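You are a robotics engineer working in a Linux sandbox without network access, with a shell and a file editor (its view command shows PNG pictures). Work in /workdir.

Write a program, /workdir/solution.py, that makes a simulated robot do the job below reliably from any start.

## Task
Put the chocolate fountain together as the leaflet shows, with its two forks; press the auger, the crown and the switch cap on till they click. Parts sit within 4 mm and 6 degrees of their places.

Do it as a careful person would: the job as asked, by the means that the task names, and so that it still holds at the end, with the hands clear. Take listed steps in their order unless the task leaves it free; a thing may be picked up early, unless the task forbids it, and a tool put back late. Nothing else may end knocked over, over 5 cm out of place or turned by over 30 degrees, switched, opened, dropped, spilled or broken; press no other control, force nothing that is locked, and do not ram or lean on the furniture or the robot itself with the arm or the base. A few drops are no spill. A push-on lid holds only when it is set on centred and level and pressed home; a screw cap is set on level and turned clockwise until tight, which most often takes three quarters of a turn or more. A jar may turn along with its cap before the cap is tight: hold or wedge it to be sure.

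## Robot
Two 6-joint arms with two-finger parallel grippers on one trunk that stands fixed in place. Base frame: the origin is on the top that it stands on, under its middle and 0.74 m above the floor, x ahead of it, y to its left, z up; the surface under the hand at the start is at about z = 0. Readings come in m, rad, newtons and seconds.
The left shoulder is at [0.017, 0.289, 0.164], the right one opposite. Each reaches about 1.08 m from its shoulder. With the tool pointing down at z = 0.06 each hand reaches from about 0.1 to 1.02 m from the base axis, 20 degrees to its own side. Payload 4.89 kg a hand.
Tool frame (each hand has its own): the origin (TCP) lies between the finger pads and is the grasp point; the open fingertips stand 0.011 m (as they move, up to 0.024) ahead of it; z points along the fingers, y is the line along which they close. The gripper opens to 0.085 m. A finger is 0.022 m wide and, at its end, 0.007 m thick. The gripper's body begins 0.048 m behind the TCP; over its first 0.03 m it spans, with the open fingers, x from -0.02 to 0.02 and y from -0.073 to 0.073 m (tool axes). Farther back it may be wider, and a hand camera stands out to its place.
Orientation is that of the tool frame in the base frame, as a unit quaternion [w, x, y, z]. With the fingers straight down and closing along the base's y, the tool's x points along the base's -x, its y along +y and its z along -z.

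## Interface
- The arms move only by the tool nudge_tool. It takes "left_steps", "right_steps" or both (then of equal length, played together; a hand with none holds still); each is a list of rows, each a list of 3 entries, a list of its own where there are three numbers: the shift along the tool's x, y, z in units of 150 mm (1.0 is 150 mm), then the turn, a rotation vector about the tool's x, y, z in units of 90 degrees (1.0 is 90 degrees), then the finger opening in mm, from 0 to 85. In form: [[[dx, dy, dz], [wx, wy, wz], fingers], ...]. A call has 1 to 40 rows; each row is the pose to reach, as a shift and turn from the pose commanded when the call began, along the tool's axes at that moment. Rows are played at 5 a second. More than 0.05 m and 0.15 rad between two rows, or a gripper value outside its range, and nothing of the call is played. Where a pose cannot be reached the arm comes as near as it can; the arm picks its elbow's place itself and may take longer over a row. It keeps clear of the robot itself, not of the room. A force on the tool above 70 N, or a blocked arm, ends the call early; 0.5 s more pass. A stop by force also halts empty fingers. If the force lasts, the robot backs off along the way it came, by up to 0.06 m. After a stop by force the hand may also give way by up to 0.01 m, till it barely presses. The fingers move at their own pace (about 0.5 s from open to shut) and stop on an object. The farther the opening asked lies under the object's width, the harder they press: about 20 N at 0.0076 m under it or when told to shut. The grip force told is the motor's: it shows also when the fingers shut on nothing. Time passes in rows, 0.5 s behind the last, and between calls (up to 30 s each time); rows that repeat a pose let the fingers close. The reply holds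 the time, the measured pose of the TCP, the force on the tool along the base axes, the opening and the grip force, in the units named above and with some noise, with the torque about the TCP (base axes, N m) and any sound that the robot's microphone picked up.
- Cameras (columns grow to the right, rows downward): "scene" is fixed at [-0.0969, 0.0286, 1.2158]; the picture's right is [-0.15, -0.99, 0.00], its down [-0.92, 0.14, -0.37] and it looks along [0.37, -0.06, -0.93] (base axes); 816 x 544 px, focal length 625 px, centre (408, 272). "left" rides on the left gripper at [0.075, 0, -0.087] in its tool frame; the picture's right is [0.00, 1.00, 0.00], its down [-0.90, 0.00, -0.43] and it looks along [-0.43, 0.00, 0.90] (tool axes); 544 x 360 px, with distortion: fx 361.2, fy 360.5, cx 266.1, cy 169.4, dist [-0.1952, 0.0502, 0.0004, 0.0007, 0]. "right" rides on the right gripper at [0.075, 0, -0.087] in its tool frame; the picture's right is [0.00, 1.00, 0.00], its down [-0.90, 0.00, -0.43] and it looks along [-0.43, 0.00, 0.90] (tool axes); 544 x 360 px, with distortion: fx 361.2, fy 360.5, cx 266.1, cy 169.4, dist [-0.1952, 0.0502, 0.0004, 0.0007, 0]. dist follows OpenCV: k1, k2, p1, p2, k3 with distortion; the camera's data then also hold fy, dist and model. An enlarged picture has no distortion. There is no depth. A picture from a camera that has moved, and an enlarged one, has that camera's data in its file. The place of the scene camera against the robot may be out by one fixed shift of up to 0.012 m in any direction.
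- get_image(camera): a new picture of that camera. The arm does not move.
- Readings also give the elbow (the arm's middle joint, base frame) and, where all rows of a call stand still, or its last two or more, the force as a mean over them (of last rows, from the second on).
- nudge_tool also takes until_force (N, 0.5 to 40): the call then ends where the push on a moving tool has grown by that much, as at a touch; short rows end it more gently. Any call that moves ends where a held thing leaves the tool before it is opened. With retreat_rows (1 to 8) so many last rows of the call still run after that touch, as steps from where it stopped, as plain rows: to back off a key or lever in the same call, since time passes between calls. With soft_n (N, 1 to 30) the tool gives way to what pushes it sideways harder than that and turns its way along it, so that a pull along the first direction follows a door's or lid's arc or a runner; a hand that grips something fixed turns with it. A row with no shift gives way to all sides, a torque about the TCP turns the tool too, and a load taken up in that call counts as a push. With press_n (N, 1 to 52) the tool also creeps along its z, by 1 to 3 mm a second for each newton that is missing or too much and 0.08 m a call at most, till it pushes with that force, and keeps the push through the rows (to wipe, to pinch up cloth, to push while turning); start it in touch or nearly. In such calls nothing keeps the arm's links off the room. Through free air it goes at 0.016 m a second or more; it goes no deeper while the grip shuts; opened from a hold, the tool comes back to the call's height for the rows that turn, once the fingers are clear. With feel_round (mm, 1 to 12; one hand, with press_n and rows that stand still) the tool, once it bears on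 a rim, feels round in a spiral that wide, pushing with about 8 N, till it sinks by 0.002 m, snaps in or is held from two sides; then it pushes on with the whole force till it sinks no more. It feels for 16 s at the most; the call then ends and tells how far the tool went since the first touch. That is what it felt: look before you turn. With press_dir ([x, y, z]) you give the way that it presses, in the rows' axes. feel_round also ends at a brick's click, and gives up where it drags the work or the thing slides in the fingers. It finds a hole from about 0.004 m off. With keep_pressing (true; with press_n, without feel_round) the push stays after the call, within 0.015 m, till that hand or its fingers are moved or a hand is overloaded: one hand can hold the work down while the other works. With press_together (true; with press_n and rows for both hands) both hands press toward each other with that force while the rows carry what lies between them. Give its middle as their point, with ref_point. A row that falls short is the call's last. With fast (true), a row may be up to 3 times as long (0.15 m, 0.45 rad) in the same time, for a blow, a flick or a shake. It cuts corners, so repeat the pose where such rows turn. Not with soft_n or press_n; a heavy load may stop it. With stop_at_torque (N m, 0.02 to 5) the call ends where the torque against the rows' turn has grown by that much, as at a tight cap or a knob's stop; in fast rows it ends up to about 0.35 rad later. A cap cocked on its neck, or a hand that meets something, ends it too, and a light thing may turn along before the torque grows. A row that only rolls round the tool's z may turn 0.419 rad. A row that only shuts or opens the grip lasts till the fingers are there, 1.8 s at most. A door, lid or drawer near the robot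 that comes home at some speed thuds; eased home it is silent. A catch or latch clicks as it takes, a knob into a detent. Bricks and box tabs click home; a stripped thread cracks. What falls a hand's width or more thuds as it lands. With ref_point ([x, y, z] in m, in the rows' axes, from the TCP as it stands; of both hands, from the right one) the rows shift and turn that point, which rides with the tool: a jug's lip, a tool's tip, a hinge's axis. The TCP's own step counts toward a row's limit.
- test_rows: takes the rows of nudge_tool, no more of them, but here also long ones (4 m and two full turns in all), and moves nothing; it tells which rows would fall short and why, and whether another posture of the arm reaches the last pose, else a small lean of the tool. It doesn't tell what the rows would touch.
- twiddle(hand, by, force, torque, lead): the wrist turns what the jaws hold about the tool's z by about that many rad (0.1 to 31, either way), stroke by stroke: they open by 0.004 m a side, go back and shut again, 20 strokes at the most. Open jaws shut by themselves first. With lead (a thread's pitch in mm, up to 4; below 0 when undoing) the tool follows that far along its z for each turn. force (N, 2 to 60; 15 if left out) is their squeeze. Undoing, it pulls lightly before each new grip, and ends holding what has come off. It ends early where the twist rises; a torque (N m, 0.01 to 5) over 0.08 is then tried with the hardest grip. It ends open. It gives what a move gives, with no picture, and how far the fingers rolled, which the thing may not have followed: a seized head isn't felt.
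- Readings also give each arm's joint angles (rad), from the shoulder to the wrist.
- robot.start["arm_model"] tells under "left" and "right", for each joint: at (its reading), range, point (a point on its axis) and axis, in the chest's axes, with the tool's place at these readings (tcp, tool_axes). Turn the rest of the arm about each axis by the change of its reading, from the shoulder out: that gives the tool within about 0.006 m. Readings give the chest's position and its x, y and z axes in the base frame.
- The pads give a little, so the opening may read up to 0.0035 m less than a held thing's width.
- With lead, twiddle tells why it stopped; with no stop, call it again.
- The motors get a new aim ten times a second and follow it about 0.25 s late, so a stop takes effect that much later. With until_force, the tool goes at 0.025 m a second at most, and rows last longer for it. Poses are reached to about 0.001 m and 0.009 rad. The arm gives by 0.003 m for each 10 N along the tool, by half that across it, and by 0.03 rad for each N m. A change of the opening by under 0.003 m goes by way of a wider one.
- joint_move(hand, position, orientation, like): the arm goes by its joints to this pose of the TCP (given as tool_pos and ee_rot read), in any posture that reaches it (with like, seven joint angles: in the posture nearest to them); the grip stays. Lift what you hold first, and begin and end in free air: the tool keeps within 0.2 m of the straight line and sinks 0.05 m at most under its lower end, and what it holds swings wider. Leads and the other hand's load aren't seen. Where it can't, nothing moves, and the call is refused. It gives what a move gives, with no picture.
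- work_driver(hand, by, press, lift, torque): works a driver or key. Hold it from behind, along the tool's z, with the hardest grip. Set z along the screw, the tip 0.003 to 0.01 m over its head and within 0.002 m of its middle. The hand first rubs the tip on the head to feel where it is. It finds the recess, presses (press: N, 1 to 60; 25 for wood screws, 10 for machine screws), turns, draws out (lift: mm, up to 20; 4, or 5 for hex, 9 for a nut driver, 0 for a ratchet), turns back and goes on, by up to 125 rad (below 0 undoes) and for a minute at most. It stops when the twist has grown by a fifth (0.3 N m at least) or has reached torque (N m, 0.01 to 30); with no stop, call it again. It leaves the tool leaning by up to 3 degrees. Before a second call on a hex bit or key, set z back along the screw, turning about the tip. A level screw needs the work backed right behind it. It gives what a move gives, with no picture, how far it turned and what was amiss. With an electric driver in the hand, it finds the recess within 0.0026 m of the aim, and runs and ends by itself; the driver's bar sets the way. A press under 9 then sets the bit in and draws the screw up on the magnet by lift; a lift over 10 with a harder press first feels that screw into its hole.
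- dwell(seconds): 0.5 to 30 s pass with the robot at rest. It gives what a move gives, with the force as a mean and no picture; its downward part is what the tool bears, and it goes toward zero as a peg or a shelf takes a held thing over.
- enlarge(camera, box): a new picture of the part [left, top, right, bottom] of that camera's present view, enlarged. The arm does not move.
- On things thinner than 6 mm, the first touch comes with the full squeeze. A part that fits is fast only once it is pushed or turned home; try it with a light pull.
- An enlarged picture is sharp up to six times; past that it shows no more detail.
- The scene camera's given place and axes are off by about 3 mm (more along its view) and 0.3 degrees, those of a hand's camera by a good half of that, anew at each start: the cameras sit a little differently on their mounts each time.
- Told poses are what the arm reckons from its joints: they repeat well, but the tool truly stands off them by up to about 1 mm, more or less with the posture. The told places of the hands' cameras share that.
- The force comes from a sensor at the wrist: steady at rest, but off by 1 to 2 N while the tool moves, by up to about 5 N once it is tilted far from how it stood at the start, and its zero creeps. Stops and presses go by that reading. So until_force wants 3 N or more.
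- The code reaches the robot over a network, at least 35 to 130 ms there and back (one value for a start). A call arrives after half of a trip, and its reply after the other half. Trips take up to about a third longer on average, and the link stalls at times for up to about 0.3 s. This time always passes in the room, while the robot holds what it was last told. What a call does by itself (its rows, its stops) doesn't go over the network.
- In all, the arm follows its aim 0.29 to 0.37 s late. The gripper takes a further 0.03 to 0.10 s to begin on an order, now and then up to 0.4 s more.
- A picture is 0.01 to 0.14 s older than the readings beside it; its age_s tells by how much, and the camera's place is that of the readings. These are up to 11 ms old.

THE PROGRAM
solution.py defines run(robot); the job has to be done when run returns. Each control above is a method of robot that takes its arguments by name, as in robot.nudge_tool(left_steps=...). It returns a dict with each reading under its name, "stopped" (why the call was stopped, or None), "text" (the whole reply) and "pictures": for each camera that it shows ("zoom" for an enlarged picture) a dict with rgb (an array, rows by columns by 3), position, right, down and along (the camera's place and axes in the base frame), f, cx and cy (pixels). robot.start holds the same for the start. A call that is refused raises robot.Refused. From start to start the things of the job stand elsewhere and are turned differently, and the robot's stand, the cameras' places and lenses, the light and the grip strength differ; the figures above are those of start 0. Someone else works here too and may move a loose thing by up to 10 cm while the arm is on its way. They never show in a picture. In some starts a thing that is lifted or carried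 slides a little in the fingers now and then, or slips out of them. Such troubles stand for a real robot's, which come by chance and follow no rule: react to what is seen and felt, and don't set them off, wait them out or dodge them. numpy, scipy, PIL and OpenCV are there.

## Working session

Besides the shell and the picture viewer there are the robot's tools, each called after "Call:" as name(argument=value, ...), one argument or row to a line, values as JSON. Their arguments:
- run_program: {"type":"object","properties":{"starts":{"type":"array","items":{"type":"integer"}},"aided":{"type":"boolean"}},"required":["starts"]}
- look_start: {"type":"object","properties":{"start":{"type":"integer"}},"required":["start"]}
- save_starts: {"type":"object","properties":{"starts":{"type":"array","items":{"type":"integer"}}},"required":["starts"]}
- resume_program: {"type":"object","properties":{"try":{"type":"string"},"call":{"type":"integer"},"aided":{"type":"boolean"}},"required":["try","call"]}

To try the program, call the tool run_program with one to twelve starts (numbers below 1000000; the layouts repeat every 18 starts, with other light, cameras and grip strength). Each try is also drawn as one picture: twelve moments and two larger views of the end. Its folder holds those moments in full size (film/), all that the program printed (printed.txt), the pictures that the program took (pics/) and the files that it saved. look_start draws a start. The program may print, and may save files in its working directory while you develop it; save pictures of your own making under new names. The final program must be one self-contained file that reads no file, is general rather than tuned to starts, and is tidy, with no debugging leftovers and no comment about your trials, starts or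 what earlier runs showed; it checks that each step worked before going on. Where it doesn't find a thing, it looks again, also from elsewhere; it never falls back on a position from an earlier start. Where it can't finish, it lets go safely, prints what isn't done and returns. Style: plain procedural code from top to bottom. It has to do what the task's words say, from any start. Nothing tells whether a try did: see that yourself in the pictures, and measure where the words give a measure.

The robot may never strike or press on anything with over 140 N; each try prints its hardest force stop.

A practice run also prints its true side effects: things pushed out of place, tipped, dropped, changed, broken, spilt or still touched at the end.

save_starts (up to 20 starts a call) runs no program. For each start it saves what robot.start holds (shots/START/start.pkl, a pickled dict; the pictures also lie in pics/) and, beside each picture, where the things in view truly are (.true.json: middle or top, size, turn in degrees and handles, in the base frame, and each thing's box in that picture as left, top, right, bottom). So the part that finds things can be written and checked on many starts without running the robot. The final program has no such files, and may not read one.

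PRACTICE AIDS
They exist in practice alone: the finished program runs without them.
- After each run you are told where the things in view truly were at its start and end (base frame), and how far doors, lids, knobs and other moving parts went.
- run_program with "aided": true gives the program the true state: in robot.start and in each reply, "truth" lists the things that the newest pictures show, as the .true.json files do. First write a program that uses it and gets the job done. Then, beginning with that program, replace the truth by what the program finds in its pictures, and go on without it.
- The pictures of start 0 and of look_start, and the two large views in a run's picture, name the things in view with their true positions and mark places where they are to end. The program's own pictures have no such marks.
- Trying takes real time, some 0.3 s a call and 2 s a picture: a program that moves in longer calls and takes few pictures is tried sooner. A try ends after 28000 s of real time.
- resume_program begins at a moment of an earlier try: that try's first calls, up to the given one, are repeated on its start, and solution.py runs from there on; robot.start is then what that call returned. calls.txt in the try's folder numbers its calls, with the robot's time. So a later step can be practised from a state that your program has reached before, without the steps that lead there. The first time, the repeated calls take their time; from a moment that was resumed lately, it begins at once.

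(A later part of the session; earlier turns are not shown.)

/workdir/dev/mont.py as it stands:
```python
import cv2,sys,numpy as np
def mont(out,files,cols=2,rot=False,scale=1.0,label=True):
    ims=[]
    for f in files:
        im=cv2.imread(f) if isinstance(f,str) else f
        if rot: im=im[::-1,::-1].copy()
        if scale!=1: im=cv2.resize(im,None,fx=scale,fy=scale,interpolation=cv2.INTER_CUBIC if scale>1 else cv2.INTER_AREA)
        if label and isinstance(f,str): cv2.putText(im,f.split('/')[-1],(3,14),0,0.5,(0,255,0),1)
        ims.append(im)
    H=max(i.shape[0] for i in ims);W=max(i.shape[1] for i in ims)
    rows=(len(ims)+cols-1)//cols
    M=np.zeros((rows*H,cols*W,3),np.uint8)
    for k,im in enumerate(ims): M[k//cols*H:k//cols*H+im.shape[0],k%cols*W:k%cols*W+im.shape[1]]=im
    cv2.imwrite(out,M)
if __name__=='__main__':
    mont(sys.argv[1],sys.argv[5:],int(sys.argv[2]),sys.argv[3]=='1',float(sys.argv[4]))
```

```bash
cd /workdir && cat src/70_grasp.py src/60_look.py
```

```text
# ---------------------------------------------------------------------------
# Choosing grasps
# ---------------------------------------------------------------------------

# The bands that the pads may hold, as (radius, from height, to height) in mm.
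BANDS = {"cap": [(13, 0, 14.7)], "basin": [(26.4, 4, 28)], "auger": [(4, 104, 125)],
         "tower": [(14.75, 100, 130), (17.25, 72, 100), (19.75, 42, 72)], "large tier": [(24.1, 18.3, 32)],
         "middle tier": [(21.7, 18.3, 32)], "small tier": [(19.2, 18.3, 32)],
         "crown": [(25, 22, 23), (18.7, 0, 11)], "fork": [(6, 84, 118), (5.7, 66, 88), (4.5, 44, 64)]}
BEST_TILT = {"basin": 20, "large tier": 40, "middle tier": 30, "small tier": 30}
SPARE = 0.012       # how much wider than a part the fingers open
SPINS = yawed(np.arange(0, 360, 10))
GROUND = ("table", "board", "base")
SHUNNED = []        # tool poses at which a grasp has failed

# Grasps are kept that clear the ground by this much where the part stands, lies and is upside down.
ANY = -np.inf
GROUND_NEEDS = np.array([(ANY, 7, ANY), (ANY, 4, ANY), (ANY, 2.5, ANY), (ANY, 1.7, ANY), (ANY, ANY, ANY),
                         (2.5, ANY, ANY), (4, ANY, ANY), (7, ANY, ANY), (-0.5, 2.2, ANY), (2.2, 2.2, ANY),
                         (4, 4, ANY), (ANY, 2.2, 2.2)]) * MM


def over_ground(name, balls, lean):
    """How high sets of balls in a part's frame are over the ground when the part rests at a lean."""
    upward = turn([0, np.radians(lean), 0])[:, 2]
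    return ((balls[..., :3] - height(name) / 2 * UP) @ upward - balls[..., 3]).min(1) + resting_height(name, lean)


@lru_cache(None)
def grasps(name):
    """Ways to hold a part, the best first: their merits, widths and the tool's poses in the part's frame."""
    found, small = [], half_size(name) < 0.03
    for band, (r, low, high) in enumerate(np.array(BANDS[PIECES[name][0][0]]) * MM):
        tip, touch = tip_reach(2 * r), np.linspace(low, high, 15)[:, None] * UP
        aims = np.array([(x, 0, -depth) for x in range(-8 - 2 * small, 9 + 2 * small)
                         for depth in (*range(2, 10), *range(10, 24, 2))]) * MM + tip * UP
        for tilt in range(-160, 161, 10) if small else range(-130, 131, 10):
            axes = TOOL_DOWN @ turn([0, np.radians(tilt), 0])
            places = (low + high) / 2 * UP - aims @ axes.T
            x, _, z = ((touch - places[:, None]) @ axes).transpose(2, 0, 1)
            inside = np.minimum(0.011 - abs(x), np.minimum(tip - z, z - tip + 0.035))
            balls = placed(hand_balls(round(2 * r + 0.005, 3)), (places, np.broadcast_to(axes, (len(places), 3, 3))))
            gaps = gap_to({name: (NOWHERE, EYE)}, balls)
            merits = (np.minimum((inside > MM).mean(1) * (high - low), 0.022) / 0.012
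                      + np.minimum(inside.max(1), 0.007) / 0.005 + aims[:, 2] / 0.1 - abs(aims[:, 0]) / 0.04
                      + np.minimum(gaps / 0.002 - 1.2, 0) - abs(tilt - BEST_TILT.get(name, 0)) / 60 - 0.3 * band)
            merits[(gaps < 1.4 * MM) | (inside.max(1) < min(4 * MM, r / 2 + 0.1 * MM))] = -np.inf
            lows = np.stack([over_ground(name, balls * [np.sign(tilt + 1), 1, 1, 1], lean)
                             for lean in steady_leans(name)], -1)
            clear = np.all(lows > GROUND_NEEDS[:, None], -1)
            if small and 80 <= abs(tilt) <= 110:
                clear = np.r_[clear, clear[0] & (aims[:, 0] * [[1], [-1]] > 9.5 * MM)]
            chosen = set(np.argmax(np.where(clear, merits, -np.inf), 1)[clear.any(1)])
            found += [(merits[k], 2 * r, places[k], axes) for k in chosen if np.isfinite(merits[k])]
    merits, widths, places, axes = (np.array(column) for column in zip(*sorted(found, key=lambda grasp: -grasp[0])))
    return merits, widths, (places, axes)


def round_about(pose, tool):
    """The tool's poses for a grasp at every bearing round a part."""
    level = unit(np.cross(UP, pose[1][:, 2]) + 1e-9 * EYE[1])
    axes = np.stack([np.cross(level, pose[1][:, 2]), level, pose[1][:, 2]], -1)
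    return compose((pose[0], (axes if lean_of(pose) > 5 else pose[1]) @ SPINS), tool)


def lifted(pose, rise):
    return pose[0] + rise * UP, pose[1]


def ease(hands, poses, width, things, rise):
    """For each hand, how well it can come straight down to each pose and leave again; -inf if it can't."""
    joints = np.array([[solve_joints(hand, lifted(poses, up)) for up in (0, rise)] for hand in hands])
    solved = np.isfinite(joints).all((1, 3))
    corners = hand_balls(round(width, 3))[::5]
    usable = solved.any(0) & ((poses[0][:, 2:] + poses[1][:, 2] @ corners[:, :3].T - corners[:, 3]).min(1) > 0)
    gaps = np.full(len(usable), 0.015)
    for up, opening in [(0, width)] + [(up, width + SPARE) for up in np.linspace(0, rise, 2 + int(rise / 0.025))]:
        balls = placed(hand_balls(round(opening, 3)), lifted(picked(poses, usable), up))
        gaps[usable] = np.minimum(gaps[usable], np.minimum(
            gap_to({name: things[name] for name in things if name not in GROUND}, balls, 0.015),
            2 * gap_to({name: things[name] for name in things if name in GROUND}, balls, 0.008)))
        usable &= gaps > 0.003
    merits = np.full(solved.shape, -np.inf)
    for hand, angles, good, own_merits in zip(hands, joints, solved & usable, merits):
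        if good.any():
            room = np.min([np.minimum(arm_gap(hand, level[good]), gap_to_parked(hand, level[good]) - 0.015)
                           for level in angles], 0)
            margin = np.minimum(angles - JOINT_LOW, JOINT_HIGH - angles)[:, good].min((0, 2))
            space = np.log(gaps[good] / 0.015) + 1.5 * np.log(np.maximum(room, MM) / 0.05)
            posture = np.minimum(margin, 0.5) - 0.5 - 0.15 * abs(angles[0, good, 5])
            own_merits[good] = np.where(room > 0.018, space + posture, -np.inf)
    for place, axes in SHUNNED:
        merits -= 2 * ((np.linalg.norm(poses[0] - place, axis=1) < 0.02) & (np.abs(poses[1] - axes).max((1, 2)) < 0.45))
    return merits


def access(name, pose, things, rise=0.06, wanted=True):
    """The ease of the wanted grasps on a part in some pose, by hand, grasp and bearing."""
    _, widths, tools = grasps(name)
    merits = np.full((len(SIDE), len(widths), len(SPINS)), -np.inf)
    for width in np.unique(widths):
        alike = np.flatnonzero((widths == width) & wanted)
        for some in (alike[first:first + 20] for first in range(0, len(alike), 20)):
            poses = joined(*(round_about(pose, picked(tools, k)) for k in some))
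            merits[:, some] = ease(SIDE, poses, width, things, rise).reshape(len(SIDE), len(some), -1)
    return merits


def turning_cost(name):
    """What it costs in merit to turn a part about its axis; only a fork shows its bearing."""
    return 2.0 if "fork" in name else 0.1


def best_plan(name, takes, goal, puts):
    """The best way to bring a part from where it is to a goal, given its access at both."""
    merits, widths, tools = grasps(name)
    totals = merits[:, None] + takes + np.maximum(puts, puts.max(2, keepdims=True) - turning_cost(name))
    hand, grasp, spin = np.unravel_index(np.argmax(totals), totals.shape)
    tool = picked(round_about(WORLD[name], picked(tools, grasp)), spin)
    return {"merit": totals.max(), "name": name, "hand": list(SIDE)[hand], "width": widths[grasp],
            "tool": compose(invert(WORLD[name]), tool), "goal": goal}


def free_spots(name, centre, things, kept_free=()):
    """A few level places with plenty of room and far from the table's edge, the better and nearer ones first."""
    size, board = half_size(name), WORLD["board"]
    spots = board[0] + grid(np.arange(-0.26, 0.25, 0.02), np.arange(-0.5, 0.51, 0.02), 0.03) @ board[1].T
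    spots = spots[(abs(past_edge(spots)) > size + 0.005) & (spots[:, 1] > ARM_FOOT["right"][1] + size)]
    gaps = [distance_to(other, pose, spots) for other, pose in things.items() if other not in ("table", "board")]
    gaps += [np.linalg.norm((spots - point)[:, :2], axis=1) - 0.13 for point in (*ARM_FOOT.values(), *kept_free)]
    room = np.min(gaps, 0) - size
    merits = np.where(room > 0.012, np.minimum(room, 0.07), -np.inf)
    merits += 0.03 * (past_edge(spots) < 0) - 0.05 * np.linalg.norm(spots - centre, axis=1)
    for _ in range(6):
        best = np.argmax(merits)
        if np.isfinite(merits[best]):
            yield spots[best]
        merits[np.linalg.norm(spots - spots[best], axis=1) < 0.12] = -np.inf


def resting_goals(name, spot):
    """The poses in which a part can be left at a spot, the upright one first."""
    axes = np.r_[[UP], axes_at(steady_leans(name)[1], 8)][("fork" in name):]
    return [picked(resting_poses(name, spot[None], axis), 0) for axis in axes]


# ---------------------------------------------------------------------------
# Looking
# ---------------------------------------------------------------------------

LENS = {}       # hand: its camera's focal lengths, centre and distortion
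CALIBRATED = []

# Where the left camera stands, what it looks at and its heading; the right one mirrors that.
SURVEY = [((0.36, 0.08, 0.54), (0.50, 0.08, 0), 0), ((0.36, 0.34, 0.54), (0.50, 0.42, 0), 0),
          ((0.30, 0.28, 0.54), (0.22, 0.36, 0), -20), ((0.24, 0.08, 0.54), (0.14, 0.12, 0), -30)]


def aimed(eyes, target, headings):
    """Tool poses that point the hand's camera at a target."""
    along = unit(target - eyes)
    right = unit(np.cross(yawed(headings)[..., 0], along))
    axes = np.stack([right, np.cross(along, right), along], -1) @ CAMERA_AXES
    return eyes - axes @ CAMERA_AT, axes


def whole_view(robot, hand):
    return view_from(hand, robot.get_image(camera=hand)["pictures"][hand])


def extent(name, pose):
    """Points that span a thing."""
    return pose[0] + np.concatenate([part_balls(piece)[:, :3] + offset for piece, offset in PIECES[name]]) @ pose[1].T


def close_up(robot, hand, points, margin):
    """An enlarged picture of some points and a margin round them."""
    place, axes = tool_now(hand)
    columns, rows, depths = project(dict(LENS[hand], hand=hand, position=place - BIAS[hand] + axes @ CAMERA_AT,
                                         axes=CAMERA_AXES @ axes.T), points)
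    pixels, size = np.c_[columns, rows], np.array([544, 360])
    low, high = np.clip(pixels.min(0), 0, size), np.clip(pixels.max(0), 0, size)
    half = np.clip((high - low) / 2 + margin * LENS[hand]["f"] / np.median(depths), [45, 30], size / 2)
    centre = np.clip((low + high) / 2, half, size - half)
    frame = np.r_[centre - half, centre + half].round().astype(int).tolist()
    return view_from(hand, robot.enlarge(camera=hand, box=frame)["pictures"]["zoom"])


def effort(hand, joints):
    """How far the arm has to turn to get to these joint angles."""
    return np.abs(joints - joints_now(hand)) @ [1.0, 1.0, 1.0, 0.6, 0.6, 0.35]


def viewpoints(hand, target, size, distance, things):
    """Joint angles that give the camera a clear view of a point, and the directions from there to the camera."""
    directions = np.concatenate([axes_at(lean, count) for lean, count in ((0, 1), (12, 6), (24, 12), (36, 12))])
    ring = target + axes_at(80, 6) * size
    directions = directions[[unobstructed(ring, target + distance * way, things).mean() > 0.8 for way in directions]]
    headings = np.tile(np.arange(0, 360, 30), len(directions))
    directions = np.repeat(directions, 12, 0)
    joints = solve_joints(hand, aimed(target + distance * directions, target, headings))
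    solved = np.isfinite(joints).all(1)
    joints, directions = joints[solved], directions[solved]
    if not len(joints):
        return joints, directions
    links = np.concatenate([arm_balls(hand, joints),
                            np.repeat(arm_balls(OTHER[hand], joints_now(OTHER[hand]))[:, :6], len(joints), 0)], 1)
    along = np.clip(np.sum((links[..., :3] - target) * directions[:, None], -1), 0, distance - 0.08)
    aside = np.linalg.norm(links[..., :3] - target - along[..., None] * directions[:, None], axis=-1) - links[..., 3]
    good = ((aside - size * (1 - along / distance)).min(1) > 0) & (arm_gap(hand, joints) > 0.03)
    good &= gap_to(WORLD, placed(hand_balls(WIDE_OPEN), tool_poses(hand, joints))) > 0.03
    return joints[good], directions[good]


def stations(robot, hands, name, count, distance, rolling=0.0):
    """Takes a camera to several places round a thing and gives its hand at each; the second hand stands in."""
    target = middle(name, WORLD[name])
    things = world_without(name, "table", "board", holder_of(name), *(MOUNTED if name == "base" else []))
    for hand in hands:
        options = [viewpoints(hand, target, radius(name), reach, things) for reach in (distance, distance + 0.07)]
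        joints, directions = (np.concatenate(column) for column in zip(*options))
        if count == 0 or not len(joints):
            continue
        park(robot, OTHER[hand])
        ASKED[hand] = WIDE_OPEN
        merits = -0.5 * (np.arange(len(joints)) >= len(options[0][0])) - abs(degrees_between(directions, UP) - 24) / 40
        places, axes = tool_poses(hand, joints)
        merits -= 40 * np.maximum(OVER_ALL + 0.01 - places[:, 2], 0)
        sideways = axes[..., 1]
        for _ in range(count + 4):
            best = np.argmax(merits - 0.5 * effort(hand, joints))
            if count > 0 and merits[best] > -50 and travel(robot, hand, joints[best]):
                merits += np.minimum(degrees_between(directions, directions[best]), 40) / 12
                merits += rolling * np.minimum(degrees_between(sideways, sideways[best]), 100) / 100
                count -= 1
                yield hand
            merits[np.abs(joints - joints[best]).max(1) < 0.3] = -99


def park(robot, hand):
    """Folds an arm out of the way, unless it is already."""
    places = parking_places(hand)
    if effort(hand, places).min() > 0.1:
        any(travel(robot, hand, place) for place in places[:4])


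def survey(robot, shift=NOWHERE):
    """Pictures of the whole table, from both hands."""
    views = []
    for hand in SIDE:
        if hand not in HELD:
            mirror = np.array([1, -SIDE[hand], 1])
            set_fingers(robot, hand, WIDE_OPEN)
            for eye, target, heading in SURVEY:
                joints = solve_joints(hand, aimed((eye + shift) * mirror, target * mirror, heading * mirror[1]))[0]
                if np.isfinite(joints).all():
                    travel(robot, hand, joints)
                views.append(whole_view(robot, hand))
            park(robot, hand)
    return views


def fit_mount(hand, views):
    """Fits a camera's mount to its views of the base; gives the base's pose and the fit's quality."""
    base, freedom = WORLD["base"], slack([4 * MM, 4 * MM, 1 * MM], spin=1)
    gains, misses = [], []
    for view in views:
        seen = climb("base", base, [view], slack(4 * MM, spin=0.7), [3 * MM, 1.5 * MM, 0.7 * MM])[0]
        seen, quality = fit("base", seen, [view], slack(1.5 * MM, spin=0.4))
        points = np.repeat([SWITCH_AT + 0.013 * UP, 0.07 * UP, -SWITCH_AT + 0.06 * UP], 2, 0)
        points, moved = base[0] + points @ base[1].T, seen[0] + points @ seen[1].T
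        normals = unit(np.cross(np.tile(view["axes"][:2], (3, 1)), points - camera(view)[0]))
        weight = quality ** 2 / (0.2 * MM)
        gains.append(weight * np.c_[np.c_[normals, np.cross(points - base[0], normals)] @ freedom,
                                    mount_gains(view, points, normals)])
        misses.append(weight * np.sum((moved - points) * normals, 1))
    gains, misses = np.concatenate(gains), np.concatenate(misses)
    solution = np.linalg.solve(gains.T @ gains + np.eye(12), gains.T @ misses)
    MOUNT[hand] = solution[6:] * MOUNT_SLACK
    return fit("base", nudged(base, freedom @ solution[:6], base[0]), views, freedom, base[0], mount_of=hand)


def calibrate(robot, hand):
    """Measures the camera's mount, and makes this arm agree with the other on where the base is."""
    views = [close_up(robot, hand, extent("base", WORLD["base"]), 0.01)
             for _ in stations(robot, [hand], "base", 5, 0.26, rolling=2.5)]
    base, quality = fit_mount(hand, views) if len(views) > 2 else (None, 0.0)
    if quality < 0.3:
        MOUNT[hand] = np.zeros(6)
        return
    if not CALIBRATED:
        WORLD["base"] = base[0] * [1, 1, 0] + BOARD_TOP * UP, base[1]
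    BIAS[hand] = WORLD["base"][0] - base[0]
    CALIBRATED.append(hand)


def refine(name, pose, views, shift):
    """The best fit near a pose, with its rating and the share of its outline that lies on edges."""
    lean = 2.5 if height(name) > 0.1 else 7
    for freedom in (slack(shift, lean, 0, pose[1]), slack(1.5 * MM, lean / 2, 0, pose[1])):
        pose = climb(name, pose, views, freedom, [2 * MM, 1 * MM, 0.5 * MM])[0]
    pose, quality = fit(name, pose, views, slack(1.5 * MM, lean / 2, 0, pose[1]))
    return (pose[0], frame_along(pose[1][:, 2])), rate(name, picked(pose, None), views, 0.7 * MM)[0], quality


def flipped(name, pose):
    """The pose end for end, tipped so that the part rests as it would."""
    axis = pose[1][:, 2] * [-1, -1, 1]
    return middle(name, pose) - axis * height(name) / 2, frame_along(axis)


def identify(name, views):
    """The pose that explains close pictures of a part best, with its rating and quality."""
    def worth(entry):
        return (entry[1] + entry[2]) * likelihood(name, entry[0])

    found = search(name, views, sum(resting_ways(name), []), near_spots(middle(name, WORLD[name]), 0.018, 0.003))
    fits = [refine(name, pose, views, 2.5 * MM) for pose in [WORLD[name]] + [pose for _, pose in found[:4]]]
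    best = max(fits, key=worth)
    if lean_of(best[0]) > 60:
        best = max(best, refine(name, flipped(name, best[0]), views, 4 * MM), key=worth)
    return best


def examine(robot, hands, name):
    """Looks closely where a part is thought to be, twice as long if it doesn't stand; tells whether it is there."""
    places, views = stations(robot, hands, name, 4, 0.26), []
    for _ in range(2):
        views += [close_up(robot, hand, extent(name, WORLD[name]), 0.018) for hand in islice(places, 2)]
        if not views:
            return False
        pose, rating, quality = identify(name, views)
        if rating < 0.5 * SURE[name] or quality < 0.3:
            return False
        note(name, pose)
        if lean_of(pose) < 20:
            break
    return True


def look_round(robot, hands, name):
    """Looks for a part in the wider neighbourhood of where it was."""
    spots = near_spots(middle(name, WORLD[name]), 0.2, 0.005)
    views = [whole_view(robot, hand) for hand in stations(robot, hands, name, 3, 0.38)]
    LEADS[name] = search(name, views, sum(resting_ways(name), []), spots) if views else []


def loose_parts():
    return [name for name in SURE if name not in MOUNTED and name not in dict(HELD.values())]


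def move_base(pose):
    """Records a new pose of the base, with all that is mounted on it."""
    change = compose(pose, invert(WORLD["base"]))
    WORLD.update({name: compose(change, WORLD[name]) for name in ["base"] + MOUNTED})


def find_base_again(robot):
    """Measures where the base is now."""
    views = [whole_view(robot, hand) for hand in stations(robot, SIDE, "base", 3, 0.38)]
    old = WORLD["base"]
    yaws = np.degrees(np.arctan2(old[1][1, 0], old[1][0, 0])) + np.arange(-30, 31, 3.0)
    if views:
        move_base(find_flat("base", near_spots(old[0], 0.11, 0.005) + BOARD_TOP * UP, yaws, views)[0])
        new, quality = fit("base", WORLD["base"], views, slack([2 * MM, 2 * MM, 0], spin=0.5))
        move_base(new if quality > 0.25 else old)
```

```bash
cd /workdir && ls runs | tail -14; cat dev/hook.py; cat dev/off.py; cat dev/sum.py
```

```text
016_start90
016_start91
017_start102
017_start103
017_start104
017_start105
017_start107
017_start92
017_start93
017_start94
017_start95
017_start96
017_start97
017_start99


# ===== development tracing (not part of the final program) =====
import time as _time, pickle as _pickle, re as _re, traceback as _tb
np.set_printoptions(precision=1, suppress=True, linewidth=220)
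_N = [0]; _D = [0]; _CALLS = [0]
_F = open('log.txt', 'w')
def _log(*a): print('%4d %4.0f' % (_CALLS[0], NOW.get('time_s', 0)) + ' ' * _D[0], *a, flush=True, file=_F)
def _p(pose): return '%s t%.1f' % ((np.array(pose[0]) * 1000).round(1), degrees_between(pose[1][:, 2], UP))
def _slim(v): return {k: v[k] for k in v if k not in ('cache', 'log', 'blocked')} | {'blocked': v['blocked'].astype(np.float16)}
def _state():
    return dict(WORLD=dict(WORLD), HELD=dict(HELD), NOW={k: v for k, v in NOW.items() if k != 'pictures'}, ASKED=dict(ASKED), BIAS={k: v.copy() for k, v in BIAS.items()},
                MOUNT={k: v.copy() for k, v in MOUNT.items()}, WOOD=dict(WOOD), ARM_FOOT=dict(ARM_FOOT), LENS=dict(LENS))
_state0 = _state
def _state(): return dict(_state0(), LEADS=dict(LEADS), MOUNTED=list(MOUNTED), SHUNNED=list(SHUNNED))
_VIEWS = []
def _dump(tag, **data):
    _N[0] += 1
    with open('d%03d_%s.pkl' % (_N[0], tag.replace(' ', '_')), 'wb') as f: _pickle.dump(dict(state=data.pop('state', None) or _state(), **data), f)
    return _N[0]
def _wrap(fname, show, dump=False):
    inner = globals()[fname]
    def outer(*a, **k):
        n0 = len(_VIEWS); t = _time.process_time(); before = _state() if dump else None
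        _D[0] += 1
        try: r = inner(*a, **k)
        finally: _D[0] -= 1
        try:
            text = show(r, *a, **k)
            if text is not None:
                tag = ''
                if dump:
                    names = [x for x in a if isinstance(x, str)]
                    tag = '#%d' % _dump(fname + '_' + '_'.join(names), before=before, views=[_slim(v) for v in (_VIEWS[n0:] or [x for x in a if isinstance(x, dict) and 'rgb' in x])], args=names)
                dt = _time.process_time() - t
                _log(fname, tag, text, '(%.0fs)' % dt if dt > 3 else '')
        except Exception: _tb.print_exc()
        return r
    globals()[fname] = outer
_view_from = view_from
def view_from(hand, picture):
    v = _view_from(hand, picture); _VIEWS.append(_slim(v)); return v
_Q = []
_fit = fit
def fit(name, pose, *a, **k):
    r = _fit(name, pose, *a, **k); _Q.append('%s q%.2f d%s' % (name, r[1], ((r[0][0] - pose[0]) * 1000).round(1))); return r
def _qs(n):
    return ' | '.join(_Q[-n:])
def _grip(hand):
    p, A = HELD[hand][1]; return 'grip %s ty%.1f tx%.1f' % ((p * 1000).round(1), np.degrees(np.arctan2(A[0, 2], -A[2, 2])), np.degrees(np.arcsin(A[1, 2])))
_R = []
_refine = refine
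def refine(*a):
    r = _refine(*a); _R.append('r%.2f q%.2f t%.0f' % (r[1], r[2], degrees_between(r[0][1][:, 2], UP))); return r
def _rs():
    s = ', '.join(_R); _R.clear(); return s
_wrap('survey', lambda r, *a, **k: '', True)
_wrap('find_parts', lambda r, names, *a: '; '.join('%s %s t%.0f %.2f' % (n, (middle(n, WORLD[n]) * 1000).round().astype(int).tolist(), lean_of(WORLD[n]), LEADS[n][0][0]) for n in names if n in WORLD))
_wrap('calibrate', lambda r, robot, hand: '%s mount %s bias %s base %s %s' % (hand, MOUNT[hand] * 1000, BIAS[hand] * 1000, _p(WORLD['base']), _qs(1)), True)
_wrap('examine', lambda r, robot, hands, name: '%s %s %s mid %s: %s' % (hands[0], name, r, _p((middle(name, WORLD[name]), WORLD[name][1])), _rs()), True)
_wrap('look_round', lambda r, robot, hands, name: '%s %s' % (name, ['%.2f %s' % (a, _p((middle(name, p), p[1]))) for a, p in LEADS[name][:4]]), True)
_wrap('find_base_again', lambda r, robot: '%s %s' % (_p(WORLD['base']), _qs(1)), True)
def _tilt(plan): A = plan['tool'][1]; return np.degrees(np.arctan2(A[2, 0], -A[2, 2]))
_wrap('next_plan', lambda r, name: '%s: %s' % (name, r and '%s %s %.1f tilt %.0f goal %s' % (r['name'], r['hand'], r['merit'], _tilt(r), r['goal'] and _p(r['goal']))), True)
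_wrap('take', lambda r, robot, plan: '%s %s open %.1f/%.1f F%.0f %s' % (plan['name'], r, NOW[plan['hand'] + '_opening'] * 1000, plan['width'] * 1000, NOW[plan['hand'] + '_grasp_force'], _qs(3)), True)
_wrap('check_grip', lambda r, hand, view, standing=False: '%s %s %s' % (r, _grip(hand), _qs(2 if standing else 3)), True)
_wrap('carry', lambda r, *a: None if r else 'FAILED', True)
_wrap('travel', lambda r, robot, hand, *a, **k: None if r else 'FAILED %s %s' % (hand, NOW['stopped']))
_wrap('seat_seen', lambda r, name, view: 'seat %s off %s %s' % (_p(r), ((r[0] - seat_of(name)[0]) * 1000).round(1), _qs(2)), True)
_wrap('bear_down', lambda r, robot, hand, goal, force: '%dN left %.1f at %s F %s %s %s' % (force, r * 1000, ((tool_now(hand)[0] - goal[0]) * 1000).round(1)[:2], np.array(NOW[hand + '_force']), 'stop' if NOW['stopped'] else 'NOSTOP', HEARD))
_wrap('felt', lambda r, robot, hand: None)
_wrap('poke_round', lambda r, robot, hand, goal, left, free: 'from %.1f to %.1f by %s free %s' % (left * 1000, r[1] * 1000, r[0] and ((r[0][0] - goal[0]) * 1000).round(1), free))
_wrap('insert', lambda r, robot, hand, seat: '%s off %s' % (r, ((held_pose(hand)[0] - seat[0]) * 1000).round(1) if hand in HELD else None))
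_wrap('set_down', lambda r, robot, hand, goal: '%s %s' % (r, _p(goal)))
_wrap('empty_hand', lambda r, robot, hand: 'EMPTY %s' % hand)
_wrap('press_home', lambda r, robot, name: 'PRESS %s %s' % (name, r))
_wrap('seen_seated', lambda r, robot, hand, name: '%s %s %s' % (name, r, _qs(1)), True)
_wrap('put_on', lambda r, robot, name: '===== %s %s' % (name, r))
_KEYS = _re.compile(r'^(time_s|left|right|chest)')
class _Robot:
    def __init__(self, robot): self._r = robot; self.start = robot.start; self.Refused = robot.Refused
    def __getattr__(self, name):
        def call(**k):
            try: r = getattr(self._r, name)(**k)
            except self._r.Refused as e:
                _log('REFUSED', name, e); raise
            _CALLS[0] += 1
            if name == 'test_rows' and 'fall short' in r['text']: _log('test_rows', r['text'][:200].replace('\n', ' '))
            if name in ('nudge_tool', 'dwell'):
                extra = ' / '.join(l for l in r['text'].split('\n') if l.strip() and not _KEYS.match(l))
                opts = {a: b for a, b in k.items() if 'steps' not in a and a != 'press_dir'}
                if (extra or r['stopped']) and not (k.get('until_force') in (4, 10, 20) and 'changed by as much' in extra and 'thud' not in extra):
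                    h = 'left' if 'left_steps' in k else 'right'
                    _log('>', opts, (np.array(r[h + '_tool_pos']) * 1000).round(1), 'F', np.array(r[h + '_force']), 'o%.1f' % (r[h + '_opening'] * 1000), extra[:330])
            return r
        return call
_run = run
def run(robot):
    try: _run(_Robot(robot))
    except Exception:
        _log(_tb.format_exc()); raise
    _log('cpu %.0f s' % _time.process_time())
import glob,json,pickle,time,sys,os
for f in sorted(glob.glob('/workdir/src/*.py')): exec(compile(open(f).read(),f,'exec'))
sys.path.insert(0,'/workdir/dev')
from mont import mont
np.set_printoptions(precision=4,suppress=True,linewidth=170)
ARM_FOOT.update(left=np.array([0.06,0.42,0.164]),right=np.array([0.06,-0.42,0.164]))
ASKED.update(left=0.085,right=0.085)
def reset():
    WORLD.clear(); HELD.clear(); WORLD.update(table=(NOWHERE,EYE),mast=(NOWHERE,EYE))
    for h in SIDE: MOUNT[h]=np.zeros(6); BIAS[h]=np.zeros(3)
def set_arm(h,q):
    p,A=tool_poses(h,q); NOW[h+'_tool_pos']=p[0]; NOW[h+'_ee_rot']=np.roll(Rotation.from_matrix(A[0]).as_quat(),1); NOW[h+'_joint angles']=np.insert(q,2,0); NOW[h+'_opening']=0.085
def file_view(f,hand=None):
    hand=hand or ('left' if 'left' in f else 'right')
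    c={k:(np.array(v) if isinstance(v,list) else v) for k,v in json.load(open(f[:-4]+'.json')).items()}
    c['rgb']=cv2.imread(f)[...,::-1].copy()
    A=np.array([c['right'],c['down'],c['along']]).T@CAMERA_AXES
    set_arm(hand,solve_joints(hand,(c['position']-A@CAMERA_AT,A))[0]); set_arm(OTHER[hand],np.array([0,-.55,1.75,1.2,1.57,0]))
    return view_from(hand,c)
def draw(view,things,mask=False):
    im=(255*(view['rgb'][...,::-1]/255.)**0.75).astype(np.uint8).copy()
    if mask: im[view['blocked']<1,0]=160
    for n,p in things:
        if n not in PIECES and n not in STRAIGHT or n=='mast': continue
        P=outline(n,p,camera(view)[0])[0]; u,v,d=project(view,P); k=in_sight(view,u,v,d)
        for a,b in zip(u[k],v[k]): cv2.circle(im,(int(a*16),int(b*16)),9,(0,255,0),-1,cv2.LINE_AA,4)
    return im
NAMES={'fountain basin':'basin','fountain tower':'tower','fountain crown':'crown','switch cap':'cap','fountain base':'base','walnut board':'board','fountain leaflet':'leaflet'}
def truth(s):
    T={}
    for c in ['scene','left','right']:
        for t in json.load(open(f'/workdir/shots/{s%18}/pics/000_{c}.true.json'))['things']:
            T[NAMES.get(t['name'],t['name'])+(str(t['centre']) if 'fork' in t['name'] else '')]=t
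    fk=sorted([k for k in T if 'fork' in k],key=lambda k:T[k]['centre'][0])
    if len(fk)==2: T['green fork'],T['yellow fork']=T.pop(fk[0]),T.pop(fk[1])
    return T
def load(path,which='state'):
    if not os.path.exists(path): path=glob.glob(path+'*')[0]
    d=pickle.load(open(path,'rb'))
    for k,v in d[which].items():
        globals()[k].clear(); (globals()[k].extend if isinstance(v,list) else globals()[k].update)(v)
    for v in d['views']:
        v['blocked']=v['blocked'].astype(np.float32); v['cache']={}; v['log']=np.log(cv2.GaussianBlur(v['rgb'].astype(np.float32),(0,0),0.7)+10)
    return d
def dump(run,n,which='state'): return load(glob.glob(f'/workdir/runs/{run}/d{n:03d}_*')[0],which)
def all_things(): return {**WORLD,**{n:compose(tool_now(h),g) for h,(n,g) in HELD.items()}}
def draw(view,things,mask=False,scale=1):
    im=(255*(view['rgb'][...,::-1]/255.)**0.7).astype(np.uint8).copy()
    if mask: im[view['blocked']<1,0]=160
    if scale!=1: im=cv2.resize(im,None,fx=scale,fy=scale,interpolation=cv2.INTER_CUBIC)
    things=dict(things)
    for n,p in things.items():
        if n not in PIECES and n not in STRAIGHT or n=='mast': continue
        eye=camera(view)[0]; P=outline(n,p,eye)[0]; u,v,d=project(view,P); k=in_sight(view,u,v,d)
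        if k.any() and 'dist' not in view: k[k]=unobstructed(P[k],eye,{a:b for a,b in things.items() if a!=n and a in PIECES})
        for a,b in zip(u[k],v[k]): cv2.circle(im,(int(((a+.5)*scale-.5)*16),int(((b+.5)*scale-.5)*16)),12,(0,255,0),-1,cv2.LINE_AA,4)
    return im
_W={}
def dump(run,n,which='state'):
    d=load(glob.glob(f'/workdir/runs/{run}/d{n:03d}_*')[0],which)
    if not WOOD or len(WOOD['left'])!=3:
        if run not in _W:
            v=load(glob.glob(f'/workdir/runs/{run}/d001_*')[0])['views']
            for h in SIDE: learn_wood(h,v)
            _W[run]=dict(WOOD); d=load(glob.glob(f'/workdir/runs/{run}/d{n:03d}_*')[0],which)
        WOOD.update(_W[run])
    return d
import sys,glob,re
# prints only the irregular lines of logs
for run in sys.argv[1:]:
  for f in sorted(glob.glob(f'/workdir/runs/{run}*/log.txt')):
    print('---',f.split('/')[-2]); L=open(f).read().split('\n'); pokes=0
    for l in L:
        w=l.split()
        if len(w)<3: 
            if l.strip(): print(l[:200])
            continue
        k=w[2]; show=False
        if k=='bear_down':
            left=float(w[5]); show=left>3 or left<-2.5 or 'NOSTOP' in l or w[3] in('20N','30N') or 'thud' in l
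            if show and w[3]=='4N' and left>4.5:
                pokes+=1; show=pokes<=3 or pokes%10==0
        elif k=='insert':
            show=pokes>0 or 'False' in l; l+=' pokes %d'%pokes; pokes=0
        elif k=='next_plan': show='goal None' not in l or float(re.search(r'(left|right) (-?[\d.]+)',l).group(2))<-0.3
        elif k=='examine': show='False' in l or float(re.search(r'\] t([\d.]+)',l).group(1))>20
        elif k=='check_grip':
            q=[float(x) for x in re.findall(r' q([\d.]+)',l)]; show='False' in l or max(q)<0.38 or q[0]<max(q)-0.1
        elif k=='seat_seen':
            q=[float(x) for x in re.findall(r' q([\d.]+)',l)]; o=[float(x) for x in re.search(r'off \[(.*?)\]',l).group(1).split()]; show=max(q)<0.33 or max(map(abs,o))>2.2
        elif k=='seen_seated': show='False' in l or float(re.search(r' q([\d.]+)',l).group(1))<0.36
        elif k in('take','put_on'): show='False' in l
        elif k=='calibrate': show=float(re.search(r' q([\d.]+)',l).group(1))<0.45
        elif k=='survey': show=int(w[0])>40
        elif k=='find_parts': show=int(w[0])>70 and 0
        else: show=True
        if show: print(l[:210])
```

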